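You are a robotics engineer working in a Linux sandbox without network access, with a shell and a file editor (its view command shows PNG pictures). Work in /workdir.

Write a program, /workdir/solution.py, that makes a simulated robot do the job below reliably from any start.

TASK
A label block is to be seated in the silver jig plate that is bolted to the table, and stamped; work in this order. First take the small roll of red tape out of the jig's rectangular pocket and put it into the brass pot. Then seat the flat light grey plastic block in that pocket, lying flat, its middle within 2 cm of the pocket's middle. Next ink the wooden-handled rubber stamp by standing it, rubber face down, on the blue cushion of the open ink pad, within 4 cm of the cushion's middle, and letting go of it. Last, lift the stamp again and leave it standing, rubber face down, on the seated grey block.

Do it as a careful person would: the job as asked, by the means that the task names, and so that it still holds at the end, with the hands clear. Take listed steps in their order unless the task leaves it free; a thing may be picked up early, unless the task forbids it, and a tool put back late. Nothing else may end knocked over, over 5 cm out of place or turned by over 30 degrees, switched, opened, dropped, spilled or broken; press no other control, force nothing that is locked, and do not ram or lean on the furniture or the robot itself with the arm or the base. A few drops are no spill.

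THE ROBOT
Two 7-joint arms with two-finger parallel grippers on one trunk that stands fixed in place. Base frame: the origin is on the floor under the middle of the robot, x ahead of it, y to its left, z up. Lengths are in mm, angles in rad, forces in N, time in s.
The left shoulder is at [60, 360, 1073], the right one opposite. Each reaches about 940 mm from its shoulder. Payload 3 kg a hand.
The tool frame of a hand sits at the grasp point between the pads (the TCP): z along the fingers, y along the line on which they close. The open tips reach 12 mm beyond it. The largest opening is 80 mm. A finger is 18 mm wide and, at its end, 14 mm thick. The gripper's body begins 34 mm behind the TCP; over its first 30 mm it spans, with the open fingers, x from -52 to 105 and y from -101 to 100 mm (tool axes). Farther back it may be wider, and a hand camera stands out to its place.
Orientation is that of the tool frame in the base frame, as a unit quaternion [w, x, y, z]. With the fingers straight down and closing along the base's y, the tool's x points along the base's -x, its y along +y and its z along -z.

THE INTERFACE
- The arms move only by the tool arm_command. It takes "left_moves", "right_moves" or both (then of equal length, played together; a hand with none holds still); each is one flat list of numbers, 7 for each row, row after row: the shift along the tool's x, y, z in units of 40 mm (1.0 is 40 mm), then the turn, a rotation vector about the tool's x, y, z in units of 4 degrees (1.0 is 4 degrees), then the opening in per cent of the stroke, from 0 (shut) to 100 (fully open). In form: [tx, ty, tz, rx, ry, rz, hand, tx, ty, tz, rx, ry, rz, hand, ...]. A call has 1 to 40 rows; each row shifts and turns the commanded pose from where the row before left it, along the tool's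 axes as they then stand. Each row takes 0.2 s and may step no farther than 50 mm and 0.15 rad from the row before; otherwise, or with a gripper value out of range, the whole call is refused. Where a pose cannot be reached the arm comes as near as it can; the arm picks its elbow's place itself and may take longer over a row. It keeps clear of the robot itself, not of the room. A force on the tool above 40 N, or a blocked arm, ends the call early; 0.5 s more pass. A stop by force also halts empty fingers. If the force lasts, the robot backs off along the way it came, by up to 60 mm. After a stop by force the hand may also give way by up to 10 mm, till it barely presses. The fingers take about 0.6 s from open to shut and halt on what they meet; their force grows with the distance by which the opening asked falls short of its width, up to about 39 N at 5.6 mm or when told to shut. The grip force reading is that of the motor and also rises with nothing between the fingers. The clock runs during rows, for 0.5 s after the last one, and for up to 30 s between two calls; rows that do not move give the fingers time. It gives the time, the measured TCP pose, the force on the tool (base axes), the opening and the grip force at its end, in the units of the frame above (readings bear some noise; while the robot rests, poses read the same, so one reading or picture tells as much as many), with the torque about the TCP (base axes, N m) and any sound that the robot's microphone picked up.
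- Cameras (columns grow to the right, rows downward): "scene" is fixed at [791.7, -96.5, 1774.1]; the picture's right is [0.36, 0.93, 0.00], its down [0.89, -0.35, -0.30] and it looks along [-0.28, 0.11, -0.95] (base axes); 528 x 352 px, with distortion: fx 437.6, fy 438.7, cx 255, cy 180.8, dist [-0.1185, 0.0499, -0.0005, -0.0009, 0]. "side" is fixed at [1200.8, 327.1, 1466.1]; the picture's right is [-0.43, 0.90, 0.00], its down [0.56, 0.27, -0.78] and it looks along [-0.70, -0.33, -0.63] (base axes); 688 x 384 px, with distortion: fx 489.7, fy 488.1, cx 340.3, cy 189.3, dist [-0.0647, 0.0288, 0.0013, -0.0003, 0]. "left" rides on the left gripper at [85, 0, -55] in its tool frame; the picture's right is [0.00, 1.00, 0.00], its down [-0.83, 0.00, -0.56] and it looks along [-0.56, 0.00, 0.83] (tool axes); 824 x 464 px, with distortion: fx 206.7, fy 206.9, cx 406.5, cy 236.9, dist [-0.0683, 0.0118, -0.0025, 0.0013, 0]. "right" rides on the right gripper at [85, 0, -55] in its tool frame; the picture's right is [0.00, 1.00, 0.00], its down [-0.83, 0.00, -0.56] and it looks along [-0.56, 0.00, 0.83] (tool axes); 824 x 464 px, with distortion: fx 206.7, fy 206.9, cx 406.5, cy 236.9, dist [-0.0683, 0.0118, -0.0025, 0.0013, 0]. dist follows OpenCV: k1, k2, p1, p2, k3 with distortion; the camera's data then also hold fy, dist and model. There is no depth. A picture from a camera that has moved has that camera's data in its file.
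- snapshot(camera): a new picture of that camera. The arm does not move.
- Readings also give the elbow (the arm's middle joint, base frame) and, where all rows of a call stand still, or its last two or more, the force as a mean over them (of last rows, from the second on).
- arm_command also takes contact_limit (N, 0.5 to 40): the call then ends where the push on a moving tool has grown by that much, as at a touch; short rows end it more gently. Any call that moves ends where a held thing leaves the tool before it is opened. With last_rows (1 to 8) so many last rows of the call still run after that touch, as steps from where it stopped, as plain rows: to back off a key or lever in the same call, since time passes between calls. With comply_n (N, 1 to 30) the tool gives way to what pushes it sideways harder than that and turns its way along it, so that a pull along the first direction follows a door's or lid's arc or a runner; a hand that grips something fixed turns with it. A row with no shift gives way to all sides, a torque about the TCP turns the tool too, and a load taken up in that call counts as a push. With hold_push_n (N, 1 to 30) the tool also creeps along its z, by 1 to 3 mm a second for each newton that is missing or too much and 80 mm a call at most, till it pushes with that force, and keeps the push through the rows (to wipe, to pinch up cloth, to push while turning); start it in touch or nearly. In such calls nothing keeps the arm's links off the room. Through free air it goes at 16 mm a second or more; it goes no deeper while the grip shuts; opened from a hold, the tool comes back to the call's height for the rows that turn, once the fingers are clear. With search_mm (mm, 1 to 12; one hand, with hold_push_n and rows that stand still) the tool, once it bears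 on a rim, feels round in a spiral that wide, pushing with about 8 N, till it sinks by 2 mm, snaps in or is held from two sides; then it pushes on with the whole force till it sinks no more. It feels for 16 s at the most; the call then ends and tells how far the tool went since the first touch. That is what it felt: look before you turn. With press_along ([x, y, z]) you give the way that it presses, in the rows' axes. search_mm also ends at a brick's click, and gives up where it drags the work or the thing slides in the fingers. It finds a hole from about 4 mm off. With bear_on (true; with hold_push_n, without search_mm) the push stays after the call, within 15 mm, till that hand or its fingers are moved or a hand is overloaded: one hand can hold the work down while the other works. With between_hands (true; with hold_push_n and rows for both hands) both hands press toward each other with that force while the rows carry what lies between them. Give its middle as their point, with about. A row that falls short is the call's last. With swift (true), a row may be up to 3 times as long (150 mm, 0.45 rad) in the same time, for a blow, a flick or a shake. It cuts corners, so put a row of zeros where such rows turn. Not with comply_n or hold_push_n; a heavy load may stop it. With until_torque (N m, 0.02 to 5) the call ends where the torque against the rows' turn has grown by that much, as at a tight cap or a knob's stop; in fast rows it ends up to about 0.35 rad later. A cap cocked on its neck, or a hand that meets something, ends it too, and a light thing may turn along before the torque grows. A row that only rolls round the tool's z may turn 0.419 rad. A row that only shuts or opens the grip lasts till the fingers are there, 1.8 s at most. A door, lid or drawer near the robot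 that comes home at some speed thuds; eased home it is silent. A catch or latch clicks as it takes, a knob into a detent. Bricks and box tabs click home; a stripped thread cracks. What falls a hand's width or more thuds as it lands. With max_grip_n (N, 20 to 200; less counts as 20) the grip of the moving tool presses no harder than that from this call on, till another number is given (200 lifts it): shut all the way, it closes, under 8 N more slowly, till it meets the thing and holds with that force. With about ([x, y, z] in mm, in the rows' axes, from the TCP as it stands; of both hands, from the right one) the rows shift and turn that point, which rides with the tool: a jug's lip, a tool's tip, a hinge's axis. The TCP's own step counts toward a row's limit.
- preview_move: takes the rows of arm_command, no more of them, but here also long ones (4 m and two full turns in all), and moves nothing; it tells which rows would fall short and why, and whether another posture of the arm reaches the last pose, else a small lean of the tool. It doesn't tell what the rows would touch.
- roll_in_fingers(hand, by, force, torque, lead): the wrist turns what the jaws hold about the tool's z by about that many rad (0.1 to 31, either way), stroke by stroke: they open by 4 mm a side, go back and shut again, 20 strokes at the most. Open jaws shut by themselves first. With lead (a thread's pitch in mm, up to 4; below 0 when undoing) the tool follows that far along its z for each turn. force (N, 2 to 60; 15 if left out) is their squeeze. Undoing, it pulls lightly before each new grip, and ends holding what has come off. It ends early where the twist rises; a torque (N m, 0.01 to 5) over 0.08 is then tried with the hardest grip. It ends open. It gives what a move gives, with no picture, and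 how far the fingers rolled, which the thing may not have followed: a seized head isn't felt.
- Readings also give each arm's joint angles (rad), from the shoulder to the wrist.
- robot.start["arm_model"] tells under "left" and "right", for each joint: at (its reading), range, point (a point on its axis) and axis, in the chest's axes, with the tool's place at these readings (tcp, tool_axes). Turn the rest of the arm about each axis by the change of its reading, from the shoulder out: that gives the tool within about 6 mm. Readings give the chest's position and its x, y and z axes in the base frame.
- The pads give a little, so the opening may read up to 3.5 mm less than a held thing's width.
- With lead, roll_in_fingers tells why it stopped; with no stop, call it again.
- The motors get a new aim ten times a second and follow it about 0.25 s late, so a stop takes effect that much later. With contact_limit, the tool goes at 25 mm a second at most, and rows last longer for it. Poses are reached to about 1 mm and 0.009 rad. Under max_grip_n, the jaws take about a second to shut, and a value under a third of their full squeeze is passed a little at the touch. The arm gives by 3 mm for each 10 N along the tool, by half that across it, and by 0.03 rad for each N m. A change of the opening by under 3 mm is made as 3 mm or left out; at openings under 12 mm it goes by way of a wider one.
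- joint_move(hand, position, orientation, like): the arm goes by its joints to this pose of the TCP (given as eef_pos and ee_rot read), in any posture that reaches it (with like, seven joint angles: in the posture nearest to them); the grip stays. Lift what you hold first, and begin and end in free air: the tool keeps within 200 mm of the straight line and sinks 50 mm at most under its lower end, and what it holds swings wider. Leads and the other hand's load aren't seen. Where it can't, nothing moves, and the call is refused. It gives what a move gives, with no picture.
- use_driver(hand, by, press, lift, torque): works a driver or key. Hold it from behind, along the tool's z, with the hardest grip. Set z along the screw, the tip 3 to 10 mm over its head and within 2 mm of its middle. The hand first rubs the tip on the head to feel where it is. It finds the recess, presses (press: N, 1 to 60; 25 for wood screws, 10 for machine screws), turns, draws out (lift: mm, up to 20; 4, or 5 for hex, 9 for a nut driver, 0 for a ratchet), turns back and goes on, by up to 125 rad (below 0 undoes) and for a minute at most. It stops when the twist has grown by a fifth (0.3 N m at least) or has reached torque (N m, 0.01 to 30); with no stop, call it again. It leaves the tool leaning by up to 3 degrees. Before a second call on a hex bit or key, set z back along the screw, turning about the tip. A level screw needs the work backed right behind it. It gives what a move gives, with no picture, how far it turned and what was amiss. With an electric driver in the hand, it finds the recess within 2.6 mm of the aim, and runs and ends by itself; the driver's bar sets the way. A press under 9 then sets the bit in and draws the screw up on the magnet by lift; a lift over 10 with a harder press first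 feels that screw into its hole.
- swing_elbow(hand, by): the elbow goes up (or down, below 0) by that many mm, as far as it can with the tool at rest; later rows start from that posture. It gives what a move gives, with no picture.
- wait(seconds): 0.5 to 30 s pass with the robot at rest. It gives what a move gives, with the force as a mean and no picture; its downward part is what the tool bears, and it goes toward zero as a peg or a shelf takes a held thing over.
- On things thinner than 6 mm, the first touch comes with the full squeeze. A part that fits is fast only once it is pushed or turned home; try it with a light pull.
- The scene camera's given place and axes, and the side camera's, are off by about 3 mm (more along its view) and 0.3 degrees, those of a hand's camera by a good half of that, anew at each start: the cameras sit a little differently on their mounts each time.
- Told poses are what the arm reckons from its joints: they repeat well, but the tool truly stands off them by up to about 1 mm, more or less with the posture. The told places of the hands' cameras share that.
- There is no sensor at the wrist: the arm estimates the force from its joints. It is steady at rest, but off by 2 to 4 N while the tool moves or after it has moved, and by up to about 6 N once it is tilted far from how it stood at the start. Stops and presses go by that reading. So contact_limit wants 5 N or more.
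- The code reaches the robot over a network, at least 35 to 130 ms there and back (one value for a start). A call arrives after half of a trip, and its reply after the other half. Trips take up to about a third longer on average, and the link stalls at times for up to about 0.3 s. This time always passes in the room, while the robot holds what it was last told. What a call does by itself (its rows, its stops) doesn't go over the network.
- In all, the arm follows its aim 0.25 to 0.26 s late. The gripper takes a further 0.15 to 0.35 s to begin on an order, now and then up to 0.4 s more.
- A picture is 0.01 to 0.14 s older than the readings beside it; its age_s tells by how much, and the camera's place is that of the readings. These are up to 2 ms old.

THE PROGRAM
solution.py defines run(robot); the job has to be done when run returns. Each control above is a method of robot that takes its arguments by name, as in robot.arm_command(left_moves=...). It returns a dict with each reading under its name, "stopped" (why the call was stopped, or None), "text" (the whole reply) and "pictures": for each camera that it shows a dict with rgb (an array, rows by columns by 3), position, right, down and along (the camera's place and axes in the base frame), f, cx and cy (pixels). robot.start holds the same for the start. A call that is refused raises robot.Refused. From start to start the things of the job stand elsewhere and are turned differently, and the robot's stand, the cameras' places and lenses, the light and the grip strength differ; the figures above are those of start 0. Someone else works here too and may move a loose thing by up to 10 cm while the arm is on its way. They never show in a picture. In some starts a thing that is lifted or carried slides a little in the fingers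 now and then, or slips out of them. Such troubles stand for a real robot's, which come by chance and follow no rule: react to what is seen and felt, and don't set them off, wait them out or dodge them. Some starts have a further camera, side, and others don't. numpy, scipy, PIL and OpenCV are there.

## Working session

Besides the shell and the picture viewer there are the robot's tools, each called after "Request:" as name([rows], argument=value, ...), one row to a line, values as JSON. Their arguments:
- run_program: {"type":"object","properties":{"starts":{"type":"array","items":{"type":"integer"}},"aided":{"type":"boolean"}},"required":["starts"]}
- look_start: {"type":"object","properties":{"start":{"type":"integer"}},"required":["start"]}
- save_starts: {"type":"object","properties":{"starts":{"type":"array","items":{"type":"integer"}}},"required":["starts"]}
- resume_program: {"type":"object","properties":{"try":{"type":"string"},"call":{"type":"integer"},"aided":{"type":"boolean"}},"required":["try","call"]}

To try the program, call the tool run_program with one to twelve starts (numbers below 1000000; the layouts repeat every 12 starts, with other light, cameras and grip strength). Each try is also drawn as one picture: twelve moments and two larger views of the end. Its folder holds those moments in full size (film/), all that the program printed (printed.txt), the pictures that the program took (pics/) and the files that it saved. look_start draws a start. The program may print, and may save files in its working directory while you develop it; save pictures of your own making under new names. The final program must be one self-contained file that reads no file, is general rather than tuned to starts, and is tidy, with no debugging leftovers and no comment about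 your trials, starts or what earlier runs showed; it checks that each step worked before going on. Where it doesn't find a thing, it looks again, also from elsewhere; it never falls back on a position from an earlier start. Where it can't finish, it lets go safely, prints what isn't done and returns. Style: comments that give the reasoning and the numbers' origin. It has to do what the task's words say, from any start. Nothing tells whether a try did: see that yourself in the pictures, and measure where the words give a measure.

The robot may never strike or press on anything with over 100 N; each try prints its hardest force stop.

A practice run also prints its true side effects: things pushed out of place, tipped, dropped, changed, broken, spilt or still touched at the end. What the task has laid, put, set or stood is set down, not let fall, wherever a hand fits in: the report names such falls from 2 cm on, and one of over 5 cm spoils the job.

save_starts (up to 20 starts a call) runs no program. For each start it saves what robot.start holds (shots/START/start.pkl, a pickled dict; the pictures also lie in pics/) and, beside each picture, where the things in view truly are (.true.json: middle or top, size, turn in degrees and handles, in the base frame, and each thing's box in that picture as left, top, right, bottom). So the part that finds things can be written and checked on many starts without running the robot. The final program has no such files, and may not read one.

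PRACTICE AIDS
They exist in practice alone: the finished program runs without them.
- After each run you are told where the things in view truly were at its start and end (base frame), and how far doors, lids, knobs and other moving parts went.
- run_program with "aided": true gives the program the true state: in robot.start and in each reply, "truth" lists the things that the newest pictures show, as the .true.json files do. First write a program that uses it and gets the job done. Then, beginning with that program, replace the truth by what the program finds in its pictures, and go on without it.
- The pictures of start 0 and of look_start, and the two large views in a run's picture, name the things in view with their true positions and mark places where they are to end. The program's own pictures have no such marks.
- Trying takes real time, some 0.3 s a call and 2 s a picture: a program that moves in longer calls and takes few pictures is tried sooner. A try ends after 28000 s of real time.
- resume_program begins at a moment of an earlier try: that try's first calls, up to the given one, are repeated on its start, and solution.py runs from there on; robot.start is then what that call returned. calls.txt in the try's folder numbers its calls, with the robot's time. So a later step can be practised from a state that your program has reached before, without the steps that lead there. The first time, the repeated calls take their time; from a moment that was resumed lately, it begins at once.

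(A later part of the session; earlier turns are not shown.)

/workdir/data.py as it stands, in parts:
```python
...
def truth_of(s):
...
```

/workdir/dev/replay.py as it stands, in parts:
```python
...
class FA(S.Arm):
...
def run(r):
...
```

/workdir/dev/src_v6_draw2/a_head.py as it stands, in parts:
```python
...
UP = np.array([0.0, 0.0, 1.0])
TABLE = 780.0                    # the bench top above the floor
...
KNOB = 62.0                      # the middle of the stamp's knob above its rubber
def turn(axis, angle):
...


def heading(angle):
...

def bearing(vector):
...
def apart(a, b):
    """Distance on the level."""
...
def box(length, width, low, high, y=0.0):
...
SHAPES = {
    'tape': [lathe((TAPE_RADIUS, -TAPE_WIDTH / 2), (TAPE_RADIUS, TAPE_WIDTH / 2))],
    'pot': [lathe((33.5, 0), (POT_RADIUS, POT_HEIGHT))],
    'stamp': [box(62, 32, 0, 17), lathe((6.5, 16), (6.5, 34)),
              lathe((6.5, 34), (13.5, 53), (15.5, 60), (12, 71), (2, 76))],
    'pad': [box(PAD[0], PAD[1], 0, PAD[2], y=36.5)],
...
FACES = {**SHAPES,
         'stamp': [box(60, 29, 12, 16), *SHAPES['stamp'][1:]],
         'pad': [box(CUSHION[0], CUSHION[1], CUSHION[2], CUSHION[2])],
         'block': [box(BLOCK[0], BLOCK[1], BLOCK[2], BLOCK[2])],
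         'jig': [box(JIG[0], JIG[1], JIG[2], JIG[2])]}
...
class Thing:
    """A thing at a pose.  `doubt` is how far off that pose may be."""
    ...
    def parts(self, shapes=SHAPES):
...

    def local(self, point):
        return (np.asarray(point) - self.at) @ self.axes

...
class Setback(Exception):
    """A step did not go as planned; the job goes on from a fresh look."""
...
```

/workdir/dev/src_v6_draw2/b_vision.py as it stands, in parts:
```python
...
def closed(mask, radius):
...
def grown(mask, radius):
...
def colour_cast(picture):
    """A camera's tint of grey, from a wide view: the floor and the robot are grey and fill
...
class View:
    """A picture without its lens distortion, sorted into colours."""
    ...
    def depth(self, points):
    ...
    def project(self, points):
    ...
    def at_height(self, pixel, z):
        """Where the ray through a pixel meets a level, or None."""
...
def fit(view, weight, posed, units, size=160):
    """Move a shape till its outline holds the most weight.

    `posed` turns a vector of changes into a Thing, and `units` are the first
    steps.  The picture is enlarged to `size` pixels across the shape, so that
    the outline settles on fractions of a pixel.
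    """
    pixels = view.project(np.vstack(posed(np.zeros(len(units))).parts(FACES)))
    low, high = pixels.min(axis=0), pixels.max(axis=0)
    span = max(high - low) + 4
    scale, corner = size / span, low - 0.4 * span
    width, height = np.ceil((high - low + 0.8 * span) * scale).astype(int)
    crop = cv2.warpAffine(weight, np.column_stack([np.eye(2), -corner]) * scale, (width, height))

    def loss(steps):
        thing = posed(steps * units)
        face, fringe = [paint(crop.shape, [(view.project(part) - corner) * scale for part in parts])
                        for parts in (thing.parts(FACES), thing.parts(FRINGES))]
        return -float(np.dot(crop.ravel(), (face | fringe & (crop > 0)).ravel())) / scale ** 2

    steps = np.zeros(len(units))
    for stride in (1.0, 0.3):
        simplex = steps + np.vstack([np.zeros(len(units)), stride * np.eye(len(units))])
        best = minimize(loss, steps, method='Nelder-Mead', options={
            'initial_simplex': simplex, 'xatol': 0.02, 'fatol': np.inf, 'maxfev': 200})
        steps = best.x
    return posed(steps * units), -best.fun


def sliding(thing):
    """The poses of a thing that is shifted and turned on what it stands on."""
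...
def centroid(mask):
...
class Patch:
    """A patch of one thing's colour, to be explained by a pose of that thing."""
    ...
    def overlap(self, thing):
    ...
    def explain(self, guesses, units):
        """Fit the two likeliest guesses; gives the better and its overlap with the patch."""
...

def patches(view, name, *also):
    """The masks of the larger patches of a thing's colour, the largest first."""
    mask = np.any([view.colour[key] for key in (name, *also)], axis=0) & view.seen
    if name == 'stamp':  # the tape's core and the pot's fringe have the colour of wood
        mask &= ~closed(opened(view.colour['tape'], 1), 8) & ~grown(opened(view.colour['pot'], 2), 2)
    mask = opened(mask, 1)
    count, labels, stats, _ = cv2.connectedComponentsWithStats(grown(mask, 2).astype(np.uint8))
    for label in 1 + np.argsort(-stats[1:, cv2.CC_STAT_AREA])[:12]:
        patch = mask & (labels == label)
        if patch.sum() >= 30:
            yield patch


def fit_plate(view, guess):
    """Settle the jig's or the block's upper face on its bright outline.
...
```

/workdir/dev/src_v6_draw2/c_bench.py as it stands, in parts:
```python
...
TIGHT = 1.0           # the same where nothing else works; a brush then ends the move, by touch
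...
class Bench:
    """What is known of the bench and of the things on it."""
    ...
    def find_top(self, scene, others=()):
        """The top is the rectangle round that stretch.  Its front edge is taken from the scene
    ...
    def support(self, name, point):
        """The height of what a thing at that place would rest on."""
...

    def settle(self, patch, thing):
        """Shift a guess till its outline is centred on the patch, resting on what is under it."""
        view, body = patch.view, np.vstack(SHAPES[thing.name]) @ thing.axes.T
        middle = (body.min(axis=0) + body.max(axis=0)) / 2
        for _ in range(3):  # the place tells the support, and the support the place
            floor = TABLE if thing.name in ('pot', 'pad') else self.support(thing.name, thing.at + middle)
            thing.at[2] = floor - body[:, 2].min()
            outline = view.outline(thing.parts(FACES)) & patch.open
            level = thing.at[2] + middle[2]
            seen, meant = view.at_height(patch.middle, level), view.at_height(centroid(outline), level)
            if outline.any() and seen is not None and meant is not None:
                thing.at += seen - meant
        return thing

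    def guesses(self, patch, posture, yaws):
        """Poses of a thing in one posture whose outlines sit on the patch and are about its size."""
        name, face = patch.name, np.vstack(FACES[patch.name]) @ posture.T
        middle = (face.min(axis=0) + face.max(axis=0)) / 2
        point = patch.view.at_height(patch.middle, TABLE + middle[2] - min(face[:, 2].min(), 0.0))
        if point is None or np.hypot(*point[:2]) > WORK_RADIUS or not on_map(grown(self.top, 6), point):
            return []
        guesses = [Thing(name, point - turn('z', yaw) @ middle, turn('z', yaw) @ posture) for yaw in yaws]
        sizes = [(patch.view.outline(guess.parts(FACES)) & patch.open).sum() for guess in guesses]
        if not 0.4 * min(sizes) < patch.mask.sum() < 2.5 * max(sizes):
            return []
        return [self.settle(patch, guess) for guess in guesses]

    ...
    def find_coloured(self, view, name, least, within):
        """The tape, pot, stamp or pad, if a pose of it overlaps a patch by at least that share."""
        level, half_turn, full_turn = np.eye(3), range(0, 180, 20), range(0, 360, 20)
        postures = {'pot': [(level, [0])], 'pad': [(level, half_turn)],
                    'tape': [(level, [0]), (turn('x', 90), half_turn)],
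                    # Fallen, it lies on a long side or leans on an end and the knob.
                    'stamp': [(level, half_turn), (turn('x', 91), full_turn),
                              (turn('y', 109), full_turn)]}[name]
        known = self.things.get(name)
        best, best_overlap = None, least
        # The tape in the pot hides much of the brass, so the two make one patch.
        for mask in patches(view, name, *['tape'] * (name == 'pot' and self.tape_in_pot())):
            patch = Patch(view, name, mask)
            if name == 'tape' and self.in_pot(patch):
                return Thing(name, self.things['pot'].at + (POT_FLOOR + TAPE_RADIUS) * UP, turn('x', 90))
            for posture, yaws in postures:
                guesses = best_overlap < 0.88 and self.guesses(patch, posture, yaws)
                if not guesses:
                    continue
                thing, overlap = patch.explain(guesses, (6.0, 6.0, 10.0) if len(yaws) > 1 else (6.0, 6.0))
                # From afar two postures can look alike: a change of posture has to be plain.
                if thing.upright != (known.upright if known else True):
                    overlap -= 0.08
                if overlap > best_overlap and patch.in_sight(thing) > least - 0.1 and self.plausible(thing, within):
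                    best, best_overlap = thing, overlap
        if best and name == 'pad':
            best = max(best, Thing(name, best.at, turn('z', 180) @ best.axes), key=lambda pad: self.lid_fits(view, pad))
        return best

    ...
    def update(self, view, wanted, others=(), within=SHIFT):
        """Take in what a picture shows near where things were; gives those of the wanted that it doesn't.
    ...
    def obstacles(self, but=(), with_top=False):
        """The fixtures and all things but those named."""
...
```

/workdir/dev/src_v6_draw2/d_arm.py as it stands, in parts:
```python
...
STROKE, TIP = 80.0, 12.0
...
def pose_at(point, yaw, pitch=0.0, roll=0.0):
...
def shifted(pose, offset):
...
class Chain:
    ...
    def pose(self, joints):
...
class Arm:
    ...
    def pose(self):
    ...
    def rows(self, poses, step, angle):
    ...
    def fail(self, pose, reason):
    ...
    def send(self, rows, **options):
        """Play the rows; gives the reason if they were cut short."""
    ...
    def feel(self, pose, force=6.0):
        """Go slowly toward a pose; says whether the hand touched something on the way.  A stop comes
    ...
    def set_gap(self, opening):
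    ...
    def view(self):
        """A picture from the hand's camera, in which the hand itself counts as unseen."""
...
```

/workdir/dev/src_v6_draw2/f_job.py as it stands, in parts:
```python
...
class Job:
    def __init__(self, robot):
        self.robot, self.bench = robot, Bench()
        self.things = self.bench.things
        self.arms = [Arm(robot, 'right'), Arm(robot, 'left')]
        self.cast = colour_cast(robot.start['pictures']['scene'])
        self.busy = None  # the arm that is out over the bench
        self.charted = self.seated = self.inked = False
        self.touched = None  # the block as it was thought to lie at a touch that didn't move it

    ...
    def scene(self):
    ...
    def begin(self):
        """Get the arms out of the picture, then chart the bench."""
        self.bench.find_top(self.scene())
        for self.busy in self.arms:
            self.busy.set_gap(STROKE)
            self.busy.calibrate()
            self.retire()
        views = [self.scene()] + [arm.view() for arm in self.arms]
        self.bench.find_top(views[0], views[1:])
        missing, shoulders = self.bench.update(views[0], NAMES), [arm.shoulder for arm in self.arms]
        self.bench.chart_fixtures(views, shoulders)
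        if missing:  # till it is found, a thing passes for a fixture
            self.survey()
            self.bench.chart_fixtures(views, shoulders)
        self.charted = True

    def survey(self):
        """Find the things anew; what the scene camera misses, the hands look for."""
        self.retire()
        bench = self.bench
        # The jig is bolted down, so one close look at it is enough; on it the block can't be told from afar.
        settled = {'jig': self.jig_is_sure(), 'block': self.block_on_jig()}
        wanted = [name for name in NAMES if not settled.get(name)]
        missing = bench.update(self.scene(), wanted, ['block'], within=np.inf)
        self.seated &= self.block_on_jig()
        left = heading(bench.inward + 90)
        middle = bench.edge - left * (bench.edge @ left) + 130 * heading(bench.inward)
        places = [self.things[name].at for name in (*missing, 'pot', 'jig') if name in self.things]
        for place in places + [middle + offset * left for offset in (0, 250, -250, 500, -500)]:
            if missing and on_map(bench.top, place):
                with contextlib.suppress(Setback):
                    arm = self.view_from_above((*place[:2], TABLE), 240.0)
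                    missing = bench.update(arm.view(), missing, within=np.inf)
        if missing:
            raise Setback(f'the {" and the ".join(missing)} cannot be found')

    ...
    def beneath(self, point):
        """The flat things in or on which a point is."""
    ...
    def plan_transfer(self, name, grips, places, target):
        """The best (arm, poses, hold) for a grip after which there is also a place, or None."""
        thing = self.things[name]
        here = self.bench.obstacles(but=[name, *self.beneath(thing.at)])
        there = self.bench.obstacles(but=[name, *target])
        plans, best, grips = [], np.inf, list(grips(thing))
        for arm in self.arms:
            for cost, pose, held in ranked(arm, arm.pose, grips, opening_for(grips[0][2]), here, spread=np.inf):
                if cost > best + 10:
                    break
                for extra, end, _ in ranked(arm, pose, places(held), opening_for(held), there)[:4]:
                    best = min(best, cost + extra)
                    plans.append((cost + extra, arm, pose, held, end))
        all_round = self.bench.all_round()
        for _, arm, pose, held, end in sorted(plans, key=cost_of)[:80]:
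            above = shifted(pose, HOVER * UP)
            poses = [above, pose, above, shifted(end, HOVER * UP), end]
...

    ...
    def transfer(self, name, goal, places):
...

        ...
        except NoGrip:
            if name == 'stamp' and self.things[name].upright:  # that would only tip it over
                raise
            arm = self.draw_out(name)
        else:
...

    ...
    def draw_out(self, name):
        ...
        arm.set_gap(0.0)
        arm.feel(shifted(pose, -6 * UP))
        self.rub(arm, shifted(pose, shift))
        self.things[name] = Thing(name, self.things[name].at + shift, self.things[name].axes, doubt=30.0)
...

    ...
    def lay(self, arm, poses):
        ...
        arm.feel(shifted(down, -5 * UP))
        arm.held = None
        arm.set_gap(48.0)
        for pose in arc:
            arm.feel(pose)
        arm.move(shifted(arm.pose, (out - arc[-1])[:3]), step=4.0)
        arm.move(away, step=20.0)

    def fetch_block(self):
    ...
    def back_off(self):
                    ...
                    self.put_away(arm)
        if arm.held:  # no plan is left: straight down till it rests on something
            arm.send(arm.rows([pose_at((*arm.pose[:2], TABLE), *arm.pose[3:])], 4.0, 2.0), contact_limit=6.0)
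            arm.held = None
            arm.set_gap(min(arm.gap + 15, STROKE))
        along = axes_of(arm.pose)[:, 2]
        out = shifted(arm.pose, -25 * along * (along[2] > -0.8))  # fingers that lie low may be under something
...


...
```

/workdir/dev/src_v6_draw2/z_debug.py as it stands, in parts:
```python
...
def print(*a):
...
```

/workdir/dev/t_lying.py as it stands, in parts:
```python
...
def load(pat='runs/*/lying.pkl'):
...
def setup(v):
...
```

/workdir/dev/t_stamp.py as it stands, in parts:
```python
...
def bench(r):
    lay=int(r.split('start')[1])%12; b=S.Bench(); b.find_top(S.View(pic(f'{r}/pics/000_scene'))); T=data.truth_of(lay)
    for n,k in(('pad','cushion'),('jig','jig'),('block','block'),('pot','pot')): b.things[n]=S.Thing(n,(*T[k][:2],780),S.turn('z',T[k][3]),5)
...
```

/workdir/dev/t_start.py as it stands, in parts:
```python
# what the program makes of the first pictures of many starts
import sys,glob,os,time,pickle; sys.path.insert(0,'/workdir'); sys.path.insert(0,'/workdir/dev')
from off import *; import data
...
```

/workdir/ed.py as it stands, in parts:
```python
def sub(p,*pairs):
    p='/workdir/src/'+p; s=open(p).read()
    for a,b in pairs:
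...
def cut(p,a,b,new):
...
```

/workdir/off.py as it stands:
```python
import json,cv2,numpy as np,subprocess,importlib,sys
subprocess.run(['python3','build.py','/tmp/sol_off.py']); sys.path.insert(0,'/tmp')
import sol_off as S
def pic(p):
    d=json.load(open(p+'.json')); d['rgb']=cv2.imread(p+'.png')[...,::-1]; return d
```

```bash
cd /workdir; python3 - <<'E'
from ed import sub, cut
import re
sub('a_head.py',('''    def local(self, point):''','''    def faces(self):
        """What a camera picks out of it.  Of the stamp's base that is the side that is up."""
        if self.name == 'stamp' and abs(self.axes[2, 1]) > 0.7:
            return self.parts({'stamp': [box(60, 2, 5, 16, y=15 * np.sign(self.axes[2, 1])), *SHAPES['stamp'][1:]]})
        return self.parts(FACES)

    def local(self, point):'''))
for f in ('b_vision.py','c_bench.py'):
    p='/workdir/src/'+f; s=open(p).read(); open(p,'w').write(s.replace('.parts(FACES)','.faces()'))
sub('b_vision.py',('''        if patch.sum() >= 30:
            yield patch
''','''        if patch.sum() >= 30:
            yield patch
            if name == 'stamp':
                yield from with_label(view, patch, mask)
'''),('''def patches(view, name, *also):''','''def with_label(view, patch, wood):
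    """With its white label up, the fallen stamp shows little wood but its handle.  The label is
    smaller than that, and the base's ends are as far from it as the root of its area, 34 mm."""
    area = patch.sum()
    _, labels, stats, _ = cv2.connectedComponentsWithStats(
        (view.grey & (view.light > np.median(view.light[patch]))).astype(np.uint8))
    white = [label for label in np.unique(labels[grown(patch, 3)]) if stats[label, cv2.CC_STAT_AREA] < area]
    near = cv2.distanceTransform((~patch).astype(np.uint8), cv2.DIST_L2, 5) < np.sqrt(area)
    whole = closed(wood & near | np.isin(labels, white), 2)
    if whole.sum() > 1.1 * area:
        yield whole


def patches(view, name, *also):'''))
E
python3 dev/t_lying.py;
```

```text
scene 12 bad 7
043_00 168 S z796 t89 MISSING; 043_01 135 S z796 t89 MISSING; 043_01 176 S z801 t86 e[  6. -12.  18.] dt -86; 043_03 174 S z800 t81 e[ 1.  3. 19.] dt -81; 043_05 198 S z798 t96 e[-7.  8. 21.] dt -96; 043_10 136 S z798 t98 e[-8.  4. 21.] dt -98; 043_10 172 S z796 t89 e[ 0.  7. 23.] dt -89
hand 44 bad 15
043_01 116 h z804 t74 e[ 0.  1. -8.] dt 17; 043_01 119 h z804 t74 e[ 0.  1. -8.] dt 17; 043_01 181 h z801 t86 e[ 7. -4. -5.] dt 5; 043_01 184 h z801 t86 e[ 7. -7. -5.] dt 5; 043_01 187 h z801 t86 e[  2. -12.   1.] dt 23; 043_01 195 h z801 t86 e[-1. -3.  1.] dt 23; 043_01 198 h z801 t86 e[ 7. -7. -5.] dt 5; 043_01 415 h z801 t86 MISSING; 043_01 417 h z801 t86 MISSING; 043_01 429 h z801 t86 e[ 2. -2. -5.] dt 5; 043_03 177 h z800 t81 e[ 0.  0. -4.] dt 10; 043_03 180 h z800 t81 e[ 0.  1. -4.] dt 10; 043_05 124 h z827 t21 e[ 9.  3. -8.] dt -21; 043_05 203 h z798 t96 e[-4.  1.  4.] dt 13; 043_05 206 h z798 t96 e[2. 3. 4.] dt 13
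```

View /tmp/m.png

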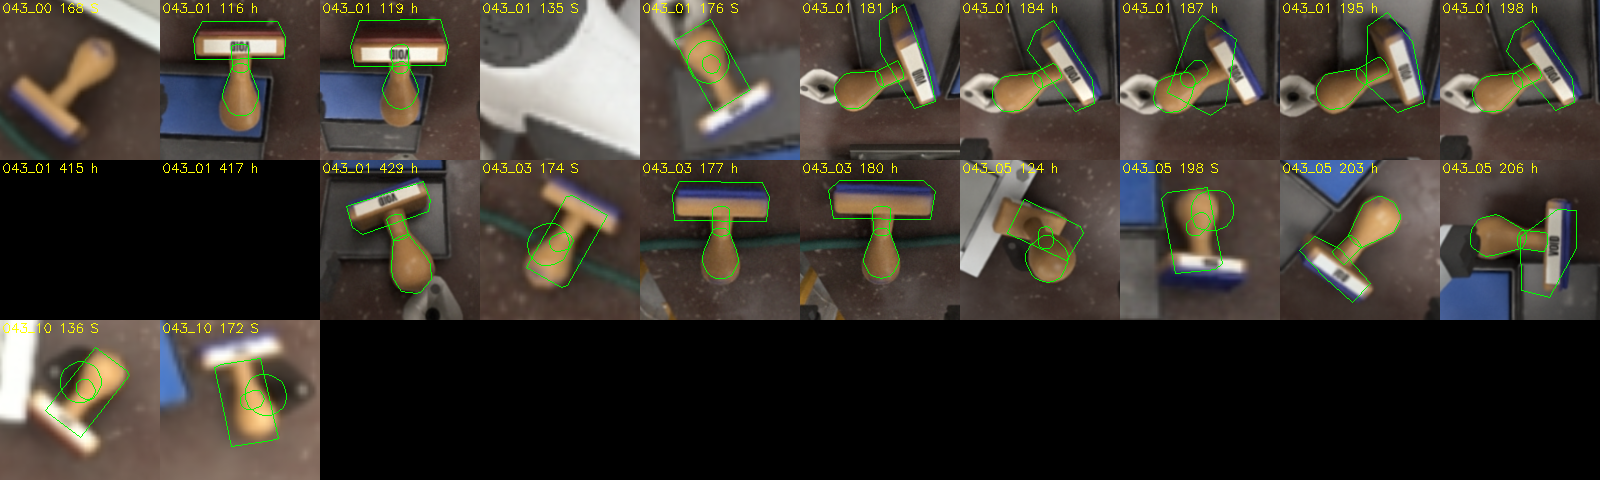

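```bash
cd /workdir; cat > /tmp/t5.py <<'E'
import sys; sys.path.insert(0,'/workdir/dev')
from t_lying import *
want=[a for a in sys.argv[1:]]; out=[]
for v in load():
    key=f"{v['run'][:3]}_{v['run'][-2:]}:{v['n']}"
    if key not in want: continue
    view,b=setup(v); c=np.array(v['truth']['centre']); u=view.project(c); r=62*view.lens[0,0]/max(view.depth(c),60); k=80/r
    M=np.array([[k,0,80-k*u[0]],[0,k,80-k*u[1]]]); s=key
    for m in S.patches(view,'stamp'):
        if np.linalg.norm(S.centroid(m)-u)>r or m.sum()<0.08*r*r: continue
        p=S.Patch(view,'stamp',m); im=np.repeat(view.light[...,None],3,2).astype(np.uint8)//2; im[~p.open]=(90,0,0); im[p.mask]=(0,120,220)
        im=cv2.warpAffine(im,M,(160,160),flags=0); s+=' |'
        for (po,ys),col in zip([(np.eye(3),range(0,180,20)),(S.turn('x',91),range(0,360,20)),(S.turn('y',109),range(0,360,20))],[(0,0,255),(0,255,0),(255,255,0)]):
            g=b.guesses(p,po,ys)
            if not g: s+=' -'; continue
            th,o=p.explain(g,(6.,6.,10.)); s+=f' {o:.2f}'
            if col[1]==255 and not col[0]:
                for part in th.faces(): cv2.polylines(im,[cv2.convexHull(((view.project(part)-u)*k+80).astype(np.int32))],True,col,1)
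        cv2.putText(im,key,(2,12),0,0.42,(0,255,255),1); out.append(im)
    print(s)
out+=[np.zeros((160,160,3),np.uint8)]*(-len(out)%10)
cv2.imwrite('/tmp/m.png',np.vstack([np.hstack(out[i:i+10]) for i in range(0,len(out),10)]))
E
python3 /tmp/t5.py 043_00:168 043_01:176 043_03:174 043_05:198 043_10:136 043_10:172 043_01:187 043_01:195 043_05:203 043_05:206 043_10:175
```

```text
043_00:168 | 0.59 0.70 0.69
043_01:176 | 0.78 0.57 0.62 | 0.56 0.49 0.59
043_01:187 | 0.53 0.68 0.72 | 0.41 0.62 0.60
043_01:195 | 0.48 0.80 0.81 | 0.39 0.62 0.63
043_03:174 | 0.66 0.69 0.63
043_05:198 | 0.60 0.52 0.58 | 0.68 0.68 0.57
043_05:203 | 0.54 0.72 0.83 | 0.62 0.86 0.88
043_05:206 | 0.66 0.57 0.58 | 0.60 0.79 0.85
043_10:136 | 0.78 0.44 0.58 | 0.80 0.70 0.78
043_10:172 | 0.76 0.49 0.65 | 0.70 0.73 0.77
043_10:175 | - 0.66 0.53 | 0.50 0.84 0.59
```

View /tmp/m.png

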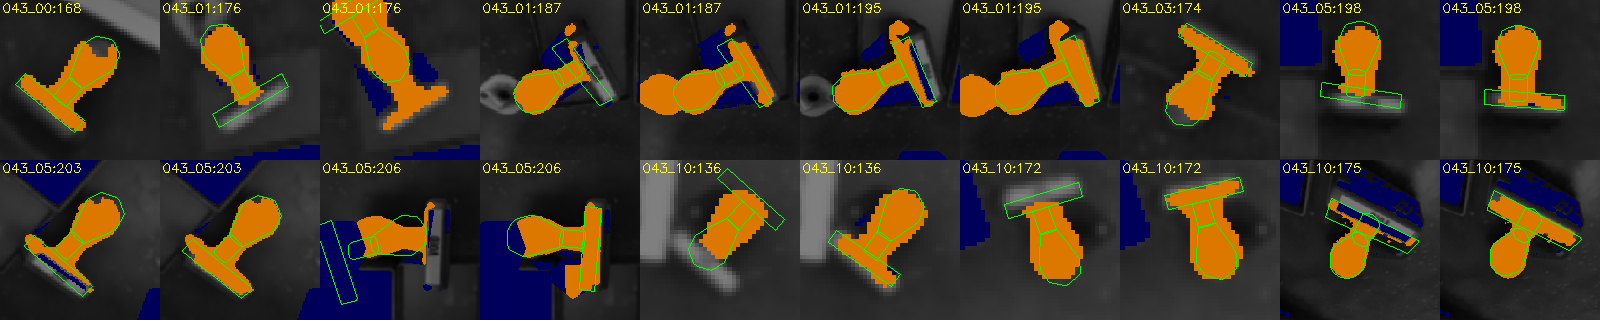

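```bash
cd /workdir; python3 - <<'E'
from ed import sub, cut
cut('b_vision.py','def with_label','def patches','''def with_label(view, patch, wood):
    """With its white label up, the fallen stamp shows little wood but its handle.  Yields the patch
    joined with each smaller white one that it meets, and with the base's ends, which are within 34 mm."""
    area = patch.sum()  # the handle's is 34 mm squared
    wood = wood & (cv2.distanceTransform((~patch).astype(np.uint8), cv2.DIST_L2, 5) < np.sqrt(area))
    white = view.grey & (view.light > np.median(view.light[patch]))
    _, labels, stats, _ = cv2.connectedComponentsWithStats(white.astype(np.uint8))
    for label in np.unique(labels[grown(patch, 3)]):
        if 0.1 * area < stats[label, cv2.CC_STAT_AREA] < area:
            yield closed(wood | (labels == label), 2)
    if wood.sum() > 1.03 * area:  # on the pale jig the label can't be told
        yield wood


''')
E
cat > /tmp/t6.py <<'E'
import sys; sys.path.insert(0,'/workdir/dev')
from t_lying import *
from scipy.spatial.transform import Rotation
def propped(st):
    def posed(ch):
        th=S.sliding(st)(ch[:3]); base,knob=np.clip(ch[3:],0,25)
        tilt=Rotation.from_rotvec(np.cross(th.axes[:,2],S.UP)*(knob-base)/53).as_matrix(); pivot=th.at+8.5*th.axes[:,2]
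        return S.Thing('stamp',pivot+base*S.UP+tilt@(th.at-pivot),tilt@th.axes)
    return posed
E=[]
for v in load():
    if v['at'][2]>1400 or v['truth']['tilt']<45: continue
    view,b=setup(v); t=v['truth']; c=np.array(t['centre']); u=view.project(c); r=62*view.lens[0,0]/max(view.depth(c),60); res=[]
    for k in('jig','pad','block'): b.things.pop(k)
    for m in S.patches(view,'stamp'):
        if np.linalg.norm(S.centroid(m)-u)>r or m.sum()<0.08*r*r: continue
        p=S.Patch(view,'stamp',m)
        for i,po in enumerate((S.turn('x',91),S.turn('y',109))):
            g=b.guesses(p,po,range(0,360,20))
            if g: th,o=p.explain(g,(6.,6.,10.)); res.append((o,i,th,p))
    if not res: continue
    best=[max([x for x in res if x[1]==i],key=lambda x:x[0],default=(0,)) for i in(0,1)]
    o,i,th,p=best[0] if best[0][0]>best[1][0]-0.06 else best[1]
    opts=[]
    for lift in((0,0),(12,0),(0,12),(12,12)):
        g=propped(th)(np.array([0,0,0,*lift])); mid=g.at+39*g.axes[:,2]; g.at+=view.at_height(view.project(th.at+39*th.axes[:,2]),mid[2])-mid
        x,sc=S.fit(view,p.weight,S.sliding(g),np.array([3.,3.,4.])); opts.append((p.overlap(x),x,lift))
    o2,th2,lift=max(opts,key=lambda x:x[0])
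    th3,_=S.fit(view,p.weight,propped(th),np.array([4.,4.,4.,8.,8.]))
    def err(x):
        ax=S.heading(S.bearing(x.axes[:,2]))*np.sin(np.radians(t['tilt']))+S.UP*np.cos(np.radians(t['tilt']))
        return round(np.linalg.norm(x.at+62*x.axes[:,2]-c-23*ax)),round(np.linalg.norm(x.at+8*x.axes[:,2]-c+31*ax))
    E.append([*err(th),*err(th2),*err(th3)])
    if max(E[-1])>4 or i or best[1][0]>best[0][0]-0.03: print(f"{v['run'][-2:]}:{v['n']} z{c[2]:.0f} t{t['tilt']:.0f} side {best[0][0]:.2f} end {best[1][0]:.2f} {err(th)} | {o2:.2f} {lift} {err(th2)} | {p.overlap(th3):.2f} {err(th3)}")
print(len(E),np.mean(E,axis=0).round(1).tolist())
E
python3 /tmp/t6.py
```

```text
00:115 z796 t89 side 0.94 end 0.68 (2, 2) | 0.97 (0, 12) (12, 4) | 0.98 (14, 5)
00:120 z796 t89 side 0.89 end 0.75 (2, 2) | 0.89 (0, 0) (2, 2) | 0.91 (3, 6)
00:138 z796 t89 side 0.88 end 0.74 (2, 2) | 0.91 (0, 12) (11, 1) | 0.91 (9, 1)
00:171 z796 t89 side 0.85 end 0.85 (2, 2) | 0.89 (0, 12) (12, 6) | 0.89 (11, 6)
00:184 z796 t89 side 0.79 end 0.77 (2, 2) | 0.81 (0, 12) (12, 6) | 0.82 (8, 4)
00:189 z796 t89 side 0.77 end 0.72 (1, 1) | 0.77 (0, 0) (1, 1) | 0.77 (1, 6)
01:116 z804 t74 side 0.80 end 0.64 (15, 2) | 0.93 (0, 12) (3, 1) | 0.94 (2, 1)
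01:119 z804 t74 side 0.78 end 0.65 (15, 2) | 0.91 (0, 12) (3, 1) | 0.95 (1, 1)
01:134 z796 t89 side 0.89 end 0.61 (2, 2) | 0.92 (12, 12) (15, 16) | 0.92 (4, 3)
01:143 z796 t89 side 0.91 end 0.74 (3, 3) | 0.96 (0, 12) (12, 7) | 0.96 (15, 8)
01:181 z801 t86 side 0.88 end 0.68 (9, 6) | 0.88 (0, 0) (9, 6) | 0.89 (5, 4)
01:184 z801 t86 side 0.85 end 0.79 (10, 7) | 0.86 (12, 12) (7, 11) | 0.86 (4, 4)
01:187 z801 t86 side 0.86 end 0.76 (9, 6) | 0.86 (0, 0) (9, 6) | 0.87 (4, 3)
01:195 z801 t86 side 0.84 end 0.87 (8, 4) | 0.88 (0, 12) (5, 4) | 0.89 (2, 3)
01:198 z801 t86 side 0.86 end 0.78 (10, 7) | 0.87 (12, 12) (7, 11) | 0.87 (5, 4)
01:429 z801 t86 side 0.87 end 0.76 (7, 3) | 0.94 (0, 12) (5, 3) | 0.95 (15, 5)
03:121 z796 t89 side 0.91 end 0.74 (1, 1) | 0.91 (0, 0) (1, 1) | 0.93 (3, 5)
03:142 z796 t89 side 0.93 end 0.74 (2, 2) | 0.94 (0, 12) (11, 4) | 0.94 (10, 3)
03:177 z800 t81 side 0.82 end 0.60 (8, 1) | 0.83 (0, 0) (8, 1) | 0.83 (8, 1)
03:180 z800 t81 side 0.81 end 0.54 (8, 2) | 0.82 (0, 0) (8, 2) | 0.82 (7, 2)
03:196 z796 t89 side 0.78 end 0.73 (3, 3) | 0.78 (0, 0) (3, 3) | 0.78 (3, 9)
05:145 z802 t108 side 0.72 end 0.93 (0, 1) | 0.95 (12, 12) (12, 13) | 0.94 (10, 1)
05:148 z802 t108 side 0.78 end 0.92 (1, 1) | 0.94 (0, 12) (11, 1) | 0.94 (10, 1)
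05:161 z802 t108 side 0.77 end 0.90 (2, 3) | 0.94 (12, 12) (12, 13) | 0.94 (9, 2)
05:166 z802 t108 side 0.80 end 0.88 (2, 2) | 0.94 (0, 12) (11, 3) | 0.94 (8, 2)
05:203 z798 t96 side 0.86 end 0.88 (3, 5) | 0.86 (0, 0) (3, 5) | 0.86 (3, 5)
05:206 z798 t96 side 0.89 end 0.84 (3, 6) | 0.89 (0, 0) (3, 6) | 0.90 (3, 4)
05:221 z796 t89 side 0.84 end 0.83 (3, 3) | 0.84 (0, 0) (3, 3) | 0.84 (3, 4)
10:139 z798 t98 side 0.90 end 0.83 (1, 6) | 0.93 (0, 12) (14, 9) | 0.93 (13, 8)
10:142 z798 t98 side 0.87 end 0.73 (1, 6) | 0.89 (12, 0) (3, 6) | 0.88 (1, 6)
41 [3.9, 2.9, 6.2, 4.4, 5.4, 3.6]
```

```bash
cd /workdir; sed -n '/DROP/,$p' runs/043_start3001/log.txt | grep -v "hop \|> survey\|see\[[0-9]*\]$" | cut -c1-120 | awk '!(p==$0){print}{p=$0}' > /tmp/l.txt; head -52 /tmp/l.txt; echo ...; grep -c . /tmp/l.txt; grep "setback" /tmp/l.txt; tail -42 /tmp/l.txt | head -30
```

```text
DROP near pad [654. 344.]
A setback: test drop.
      true stamp [643. 353. 804.] yaw -169 tilt 74  [113]
    see[113] | pad e[-0.9 -6.5] -2.5d ±14 | stamp e[ 3.2 -9.3] -0.4d ±14 LYING
  > transfer [113] t=192 stamp pad
    see[116] | stamp e[ 0.1 -0.3] -0.2d ±5 LYING
    see[119] | stamp e[ 0.6 -0.4] 0.4d ±5 LYING
  > pick [120] t=206 left [637.5 382.4 799.4 -78.6   0.    0. ]
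  > set_down [124] t=214 left
      true stamp [614.  95. 829.] yaw 160 tilt 74  [127]
    hold stamp  err [ 0.6 -0.5 -8.3] tilt 89 true 74
    touch [129] short by [ 0.4  0.3 12.1]
      true stamp [615.  95. 796.] yaw 160 tilt 89  [132]
    see[132] MISSING ['stamp']
    see[134] MISSING ['stamp']
    see[135] MISSING ['stamp']
A setback: the stamp is not where it was.
    see[140] | stamp e[ -0.7 -14.3] -89.0d ±14
  > transfer [140] t=235 stamp pad
    see[143] | stamp e[-1.  -2.9] 1.9d ±6 LYING
    see[146] | stamp e[1.4 0.2] 0.6d ±5 LYING
  > pick [147] t=253 left [ 607.3   69.3  801.3 -109.4  -45.     0. ]
  > set_down [151] t=262 left
      true stamp [619. 309. 858.] yaw -173 tilt 2  [154]
    hold stamp  err [ 0.8 -2.  -0.3] tilt 0 true 2
    see[154] | pad e[-0.4  3.7] -0.5d ±5
    touch [156] short by [-0.2 -0.2 12. ]
      true stamp [619. 318. 833.] yaw -172 tilt 0  [159]
    see[159] | stamp e[ 0.1 -1.7] -1.8d ±6
  > transfer [159] t=272 stamp block
    see[162] | stamp e[1.  0.6] 2.9d ±6
  > pick [163] t=280 left [ 620.   318.6  854.  -120.    30.     0. ]
DROP near pad [632. 222.]
A setback: test drop.
      true stamp [649. 221. 801.] yaw -151 tilt 86  [176]
    see[176] | stamp e[  6.5 -11.9] -89.4d ±14
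  > transfer [176] t=302 stamp block
    see[181] | stamp e[ 4.8 -1.1] -1.0d ±5 LYING
  > draw_out [181] t=314 stamp
    see[184] | stamp e[  5.4 -15.1] -70.0d ±5 LYING
    see[187] | stamp e[  1.8 -11.9] -64.5d ±5 LYING
    rub dz -5.2 by [ 14.7 -58.6   0.1]
    see[195] | stamp e[ 4.1 -0.8] 3.9d ±6 LYING
  > transfer [195] t=335 stamp block
  > draw_out [195] t=335 stamp
    see[198] | stamp e[  6.1 -15.6] -69.7d ±5 LYING
    see[201] | stamp e[  1.7 -11.1] -65.7d ±5 LYING
    rub dz -5.5 by [ 15.1 -57.8  -0.1]
    see[209] | stamp e[ 4.6 -0.7] 3.5d ±6 LYING
  > transfer [209] t=355 stamp block
  > draw_out [209] t=355 stamp
    see[212] | stamp e[  6.3 -15.8] -71.5d ±5 LYING
...
152
A setback: test drop.
A setback: the stamp is not where it was.
A setback: test drop.
A setback: things do not stay where they are.
A setback: things do not stay where they are.
A setback: the stamp is not where it was.
  > transfer [353] t=559 stamp block
  > draw_out [353] t=559 stamp
    see[356] | stamp e[  5.5 -15.1] -70.1d ±5 LYING
    see[359] | stamp e[ 5.  -3.1] 2.4d ±6 LYING
    see[362] | stamp e[  5.8 -15.4] -71.9d ±5 LYING
    see[365] | stamp e[  2.2 -12. ] -64.7d ±5 LYING
    rub dz -6.6 by [ 15.1 -58.1  -0.1]
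    see[373] | stamp e[ 4.6 -0. ] 3.7d ±6 LYING
  > transfer [373] t=584 stamp block
  > draw_out [373] t=584 stamp
    see[376] | stamp e[  5.2 -15.2] -70.6d ±5 LYING
    see[379] | stamp e[ 5.6 -2.6] -0.4d ±6 LYING
    see[382] | stamp e[  5.8 -15. ] -69.5d ±5 LYING
    see[385] | stamp e[  2.  -11.1] -64.7d ±5 LYING
    rub dz -6.4 by [ 15.3 -58.4   0.2]
    see[393] | stamp e[ 4.5 -0.8] 4.2d ±6 LYING
  > transfer [393] t=610 stamp block
  > draw_out [393] t=610 stamp
    see[396] | stamp e[  6.  -15.4] -70.3d ±5 LYING
    see[399] | stamp e[ 5.  -3.1] 2.5d ±6 LYING
    see[402] | stamp e[  5.5 -14.7] -69.5d ±5 LYING
    see[405] | stamp e[ 4.8 -3.2] 3.4d ±6 LYING
A setback: things do not stay where they are.
    see[410] | stamp e[ 312.9 -586.5] -25.1d ±18 LYING
  > transfer [410] t=630 stamp block
    see[415] MISSING ['stamp']
    see[417] MISSING ['stamp']
    see[418] MISSING ['stamp']
A setback: the stamp is not where it was.
    see[423] | stamp e[  7.4 -12.8] 89.2d ±14
```

```bash
cd /workdir; python3 - <<'E'
from ed import sub, cut
cut('c_bench.py','    def settle(self, patch, thing):','    def guesses','''    def rested(self, name, at, axes):
        """A thing let down on what is under its middle.  The fallen stamp
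        rests on its base and its knob, and slopes where those are on different levels."""
        thing, body = Thing(name, at, axes), np.vstack(SHAPES[name]) @ axes.T
        floor = TABLE if name in ('pot', 'pad') else self.support(name, at + (body.min(axis=0) + body.max(axis=0)) / 2)
        if name == 'stamp' and not thing.upright:
            floor = np.mean([self.support(name, at + axes @ (x, 0, 8.5)) for x in (-25, 25)])
            slope = (self.support(name, at + KNOB * axes[:, 2]) - floor) / KNOB
            thing.axes = Rotation.from_rotvec(slope * np.cross(axes[:, 2], UP)).as_matrix() @ axes
        thing.at[2] = floor - body[:, 2].min()
        return thing

    def settle(self, patch, guess):
        """Shift a guess till its outline is centred on the patch, resting on what is under it."""
        view, thing = patch.view, guess
        for _ in range(3):  # the place tells the support, and the support the place
            thing = self.rested(guess.name, thing.at, guess.axes)
            outline, heights = view.outline(thing.faces()) & patch.open, np.vstack(thing.parts())[:, 2]
            level = (heights.min() + heights.max()) / 2
            seen, meant = view.at_height(patch.middle, level), view.at_height(centroid(outline), level)
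            if outline.any() and seen is not None and meant is not None:
                thing.at += seen - meant
        return thing

''')
sub('c_bench.py',('''        postures = {'pot': [(level, [0])], 'pad': [(level, half_turn)],
                    'tape': [(level, [0]), (turn('x', 90), half_turn)],
                    # Fallen, it lies on a long side or leans on an end and the knob.
                    'stamp': [(level, half_turn), (turn('x', 91), full_turn),
                              (turn('y', 109), full_turn)]}[name]
''','''        postures = {'pot': [(level, [0], 0.0)], 'pad': [(level, half_turn, 0.0)],
                    'tape': [(level, [0], 0.0), (turn('x', 90), half_turn, 0.0)],
                    # Fallen, it lies on a long side or, more rarely, leans on an end and the knob.
                    'stamp': [(level, half_turn, 0.0), (turn('x', 91), full_turn, 0.0),
                              (turn('y', 109), full_turn, 0.05)]}[name]
'''),('for posture, yaws in postures:','for posture, yaws, handicap in postures:'),
('''                if thing.upright != (known.upright if known else True):
                    overlap -= 0.08
''','''                overlap -= handicap + 0.08 * (thing.upright != (known.upright if known else True))
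'''))
sub('f_job.py',('''        self.touched = None  # the block''','''        self.unseen = []     # what a close look has not found where the scene camera put it
        self.touched = None  # the block'''),
('''        missing = bench.update(self.scene(), wanted, ['block'], within=np.inf)
''','''        missing = bench.update(self.scene(), wanted, ['block'], within=np.inf)
        missing, self.unseen = [name for name in wanted if name in missing + self.unseen], []
'''),
('''        if missing:
            raise Setback(f'the {" and the ".join(missing)} is not where it was')''','''        if missing:
            self.unseen = missing
            arm.shunned.append(arm.pose)
            raise Setback(f'the {" and the ".join(missing)} is not where it was')'''),
('''        here = self.bench.obstacles(but=[name, *self.beneath(thing.at)])
''','''        here = self.bench.obstacles(but=[name, *self.beneath(thing.parts()[-1].mean(axis=0))])  # the ring or the knob
'''),
('''            if name == 'stamp' and self.things[name].upright:  # that would only tip it over
                raise
''','''            # It is dragged only once tight grips have been tried too.  A standing stamp would tip over.
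            if self.bench.margin > TIGHT or name == 'stamp' and self.things[name].upright:
                raise
'''),
('''        arm.feel(shifted(pose, -6 * UP))
        self.rub''','''        if not arm.feel(pose_at((*pose[:2], TABLE + 20), *pose[3:])):
            arm.fail(pose, f'it did not meet the {name}')
        self.rub'''),
('''        if arm.held:  # no plan is left: straight down till it rests on something
            arm.send(arm.rows([pose_at((*arm.pose[:2], TABLE), *arm.pose[3:])], 4.0, 2.0), contact_limit=6.0)
            arm.held = None
            arm.set_gap(min(arm.gap + 15, STROKE))
''','''        arm.held = None
        arm.set_gap(arm.opening)
        # What no plan was left for, or has slid and hangs in the fingers anyhow: straight down till it rests.
        if arm.opening == 0 and arm.gap > 4:
            arm.send(arm.rows([pose_at((*arm.pose[:2], TABLE), *arm.pose[3:])], 4.0, 2.0), contact_limit=6.0)
            arm.set_gap(min(arm.gap + 15, STROKE))
'''))
E
python3 dev/t_lying.py; python3 dev/t_lying.py -u
```

```text
scene 12 bad 7
043_00 168 S z796 t89 MISSING; 043_01 135 S z796 t89 MISSING; 043_01 176 S z801 t86 e[  6. -12.  18.] dt -86; 043_03 174 S z800 t81 e[ 1.  3. 19.] dt -81; 043_05 198 S z798 t96 MISSING; 043_10 136 S z798 t98 e[-8.  4. 21.] dt -98; 043_10 172 S z796 t89 e[ 0.  7. 23.] dt -89
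hand 44 bad 11
043_01 181 h z801 t86 e[ 5. -3. -5.] dt 5; 043_01 184 h z801 t86 e[ 5. -5. -5.] dt 5; 043_01 187 h z801 t86 e[ 5. -3. -5.] dt 5; 043_01 195 h z801 t86 e[ 4.  0. -5.] dt 5; 043_01 198 h z801 t86 e[ 5. -4. -5.] dt 5; 043_01 415 h z801 t86 MISSING; 043_01 417 h z801 t86 MISSING; 043_01 429 h z801 t86 e[ 1.  0. -5.] dt 5; 043_03 177 h z800 t81 e[ 0.  0. -4.] dt 10; 043_03 180 h z800 t81 e[ 0.  1. -4.] dt 10; 043_05 124 h z827 t21 e[ 9.  3. -8.] dt -21
scene 12 bad 7
043_00 168 S z796 t89 MISSING; 043_01 135 S z796 t89 MISSING; 043_01 176 S z801 t86 e[  6. -12.  18.] dt -86; 043_03 174 S z800 t81 e[ 1.  3. 19.] dt -81; 043_05 198 S z798 t96 MISSING; 043_10 136 S z798 t98 e[-8.  4. 21.] dt -98; 043_10 172 S z796 t89 e[ 0.  7. 23.] dt -89
hand 44 bad 11
043_01 181 h z801 t86 e[ 5. -3. -5.] dt 5; 043_01 184 h z801 t86 e[ 5. -5. -5.] dt 5; 043_01 187 h z801 t86 e[ 5. -3. -5.] dt 5; 043_01 195 h z801 t86 e[ 4.  0. -5.] dt 5; 043_01 198 h z801 t86 e[ 5. -4. -5.] dt 5; 043_01 415 h z801 t86 MISSING; 043_01 417 h z801 t86 MISSING; 043_01 429 h z801 t86 e[ 1.  0. -5.] dt 5; 043_03 177 h z800 t81 e[ 0.  0. -4.] dt 10; 043_03 180 h z800 t81 e[ 0.  1. -4.] dt 10; 043_05 124 h z827 t21 e[ 9.  3. -8.] dt -21
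```

```bash
cd /workdir; cat dev/replay.py | cut -c1-200; cat dev/t_start.py | cut -c1-200 | head -30
```

```text
# loads the hand pictures of runs with their truth, calibrated
import sys,glob,pickle,os; sys.path.insert(0,'/workdir')
from off import *
np.set_printoptions(precision=1,suppress=True,linewidth=200)
a=np.radians(34); Ct=np.array([[0,1,0],[-np.cos(a),0,-np.sin(a)],[-np.sin(a),0,np.cos(a)]])
class FA(S.Arm):
    pose=None; gap=80.
    def __init__(s,side): s.side=side; s.mount=np.zeros(3); s.robot=s; s.held=None
    def put(s,p,gap=80.):
        R=np.array([p['right'],p['down'],p['along']]).T@Ct; s.pose=S.pose_of(np.array(p['position'])-R@[84.5,0,-54.8],R); s.p=p; s.gap=gap
    def snapshot(s,camera): return {'pictures':{camera:s.p}}
def run(r):
    L=pickle.load(open(f'{r}/pics.pkl','rb')); F=[f[:-4] for f in sorted(glob.glob(f'{r}/pics/*.png')) if '/000_' not in f]
    if len(L)!=len(F) or len(L[0])!=4 or not os.path.exists(f'{r}/pics/000_left.png'): return
    arms={k:FA(k) for k in('left','right')}
    for k,arm in arms.items(): arm.put(pic(f'{r}/pics/000_{k}')); arm.calibrate()
    for (n,cam,pos,T),f in zip(L,F):
        p=pic(f); arm=arms.get(cam)
        if arm: arm.put(p)
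        yield n,f,cam,arm,p,T
# what the program makes of the first pictures of many starts
import sys,glob,os,time,pickle; sys.path.insert(0,'/workdir'); sys.path.insert(0,'/workdir/dev')
from off import *; import data
cv2.setNumThreads(1)
TN={'tape':'tape','pot':'pot','stamp':'stamp','pad':'cushion','block':'block','jig':'jig'}
class Fake:
    def __init__(s,st): s.start=st
    def snapshot(s,camera): return s.start
def ratio(p,c):
    rgb=cv2.GaussianBlur(p['rgb'].astype(np.float32),(0,0),.6); f=S.tints(rgb[(rgb[...,1]>60)&(rgb.max(2)<250)])
    H,e,_=np.histogram2d(*f.T,bins=200,range=[(-.5,.5)]*2); H=cv2.GaussianBlur(H,(0,0),5.); g=(e[1:]+e[:-1])/2
    far=np.hypot(g[:,None]-c[0],g[None]-c[1])>.1
    return (H*far).max()/H.max(), np.median(rgb[...,1][np.linalg.norm(S.tints(rgb)-c,axis=-1)<.04])
part,parts=int(sys.argv[1]),int(sys.argv[2])
for s in [int(a) for a in sys.argv[3:]] or data.starts()[part::parts]:
    st=data.start(s); T=data.truth_of(s); job=S.Job(Fake(st)); b=job.bench
    v=job.scene(); hv=[a.view() for a in job.arms]
    r=[ratio(st['pictures'][k],c) for k,c in zip(('scene','right','left'),[job.cast]+[a.cast for a in job.arms])]
    b.find_top(v,hv)
    out=dict(s=s,r=r,casts=[job.cast]+[a.cast for a in job.arms],n=S.wrap(b.inward-T['jig'][3]-90),e=b.from_edge(T['jig'][:3])-110,top=b.top.sum())
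    for name,view in zip(('scene','right','left'),[v]+hv):
        b.things.clear(); b.update(view,S.NAMES,within=np.inf)
        out[name]={n:(S.apart(t.at,T[TN[n]]),S.wrap(t.yaw-T[TN[n]][3],360 if n=='pad' else 180),t.upright,t.doubt) for n,t in b.things.items()}
    pickle.dump(out,open(f'/tmp/ts/{s}.pkl','wb'))
```

```bash
cd /workdir; cat dev/src_v5/[a-f]_*.py > /tmp/sol_old.py; cat > dev/t_up.py <<'E'
# the standing stamp in the pictures of runs: old against new finder
import sys,time; sys.path.insert(0,'/workdir/dev')
from replay import *; import data, sol_old as O
cv2.setNumThreads(1)
_i=FA.put
def put(s,p,gap=80.):
    if not hasattr(s,'cast'): s.cast=S.colour_cast(p)
    _i(s,p,gap)
FA.put=put
E={}; tm=[0,0]
for r in sorted(sum([glob.glob(a) for a in sys.argv[2:]],[]))[int(sys.argv[1])::2]:
    p0=pic(f'{r}/pics/000_scene'); cast=S.colour_cast(p0); b0=S.Bench(); b0.find_top(S.View(p0,cast)); last={}; T0=data.truth_of(int(r.split('start')[1])%12); k=0
    for n,f,cam,arm,p,T in run(r):
        last.update({k:t for k,t in T.items() if t}); t=T['stamp']
        if not t or t['tilt']>3 or min(abs(t['centre'][2]-z) for z in(819,833,841))>1.5 or not all(k in last for k in('block','pot','jig','pad')): continue
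        c=np.array(t['centre']); v=arm.view() if arm else S.View(p,cast)
        if arm and np.linalg.norm(v.at-c)>330: continue
        res=[]
        for i,M in enumerate((O,S)):
            b=M.Bench(); b.top=b0.top
            for q,dz in(('block',6),('pot',40),('jig',10),('pad',14)): b.things[q]=M.Thing(q,np.array(last[q].get('centre',last[q].get('top')))-[0,0,dz],S.turn('z',last[q]['yaw']),5)
            b.things['stamp']=M.Thing('stamp',c,np.eye(3)); t0=time.time(); th=b.find_coloured(v,'stamp',0.65,np.inf if not arm else 130); tm[i]+=time.time()-t0
            res.append(round(S.apart(th.at,c),1) if th and th.upright else 'LYING' if th else 'miss')
        E.setdefault(cam=='scene',[]).append(res)
        if res[0]!=res[1] and (isinstance(res[0],str) or isinstance(res[1],str) or abs(res[0]-res[1])>1.5): print(r[5:],n,cam,c.round(),res)
for k,R in E.items(): print('scene' if k else 'hand',len(R),[(sum(isinstance(x[i],str) for x in R),round(np.mean([x[i] for x in R if not isinstance(x[i],str)]),2)) for i in(0,1)],tm)
E
export OMP_NUM_THREADS=1 OPENBLAS_NUM_THREADS=1; (timeout 550 python3 dev/t_up.py 0 'runs/04[013]_*' 'runs/02[89]_*' > /tmp/a.txt 2>&1 &  sleep 2; timeout 550 python3 dev/t_up.py 1 'runs/04[013]_*' 'runs/02[89]_*' > /tmp/b.txt 2>&1; wait); cat /tmp/a.txt /tmp/b.txt
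```

```text
028_start34 64 right [871.  18. 819.] ['miss', 'LYING']
040_start3017 66 right [ 612. -522.  819.] ['miss', 'LYING']
040_start3051 64 right [773.  39. 819.] ['miss', 'LYING']
041_start3005 67 right [ 612. -522.  819.] ['miss', 'LYING']
043_start3000 66 right [802.  83. 819.] ['miss', 'LYING']
043_start3003 56 right [773.  39. 819.] ['miss', 'LYING']
043_start3007 63 right [737. -61. 819.] ['miss', 'LYING']
043_start3007 76 right [737. -61. 819.] ['LYING', 'miss']
scene 107 [(0, np.float64(5.57)), (0, np.float64(5.57))] [123.85094022750854, 201.52068185806274]
hand 354 [(123, np.float64(2.03)), (123, np.float64(2.03))] [123.85094022750854, 201.52068185806274]
028_start43 111 right [737. -61. 819.] ['miss', 'LYING']
028_start45 63 right [742. -82. 819.] ['miss', 'LYING']
029_start49 66 right [737. 157. 819.] ['miss', 'LYING']
029_start55 63 right [737. -61. 819.] ['miss', 'LYING']
029_start57 68 right [742. -82. 819.] ['miss', 'LYING']
040_start3008 45 right [854.  10. 819.] ['miss', 'LYING']
040_start3008 50 right [854.  10. 819.] ['miss', 'LYING']
041_start3008 31 right [854.  10. 819.] ['LYING', 2.1]
041_start3008 34 right [854.  10. 819.] ['miss', 'LYING']
041_start3008 47 right [854.  10. 819.] ['miss', 'LYING']
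041_start3008 76 right [854.  10. 819.] ['miss', 'LYING']
041_start3008 128 right [854.  10. 819.] ['LYING', 7.2]
041_start3008 138 right [854.  10. 819.] ['miss', 4.3]
scene 106 [(0, np.float64(5.0)), (0, np.float64(5.0))] [129.543559551239, 216.68885922431946]
hand 362 [(137, np.float64(2.27)), (134, np.float64(2.3))] [129.543559551239, 216.68885922431946]
```

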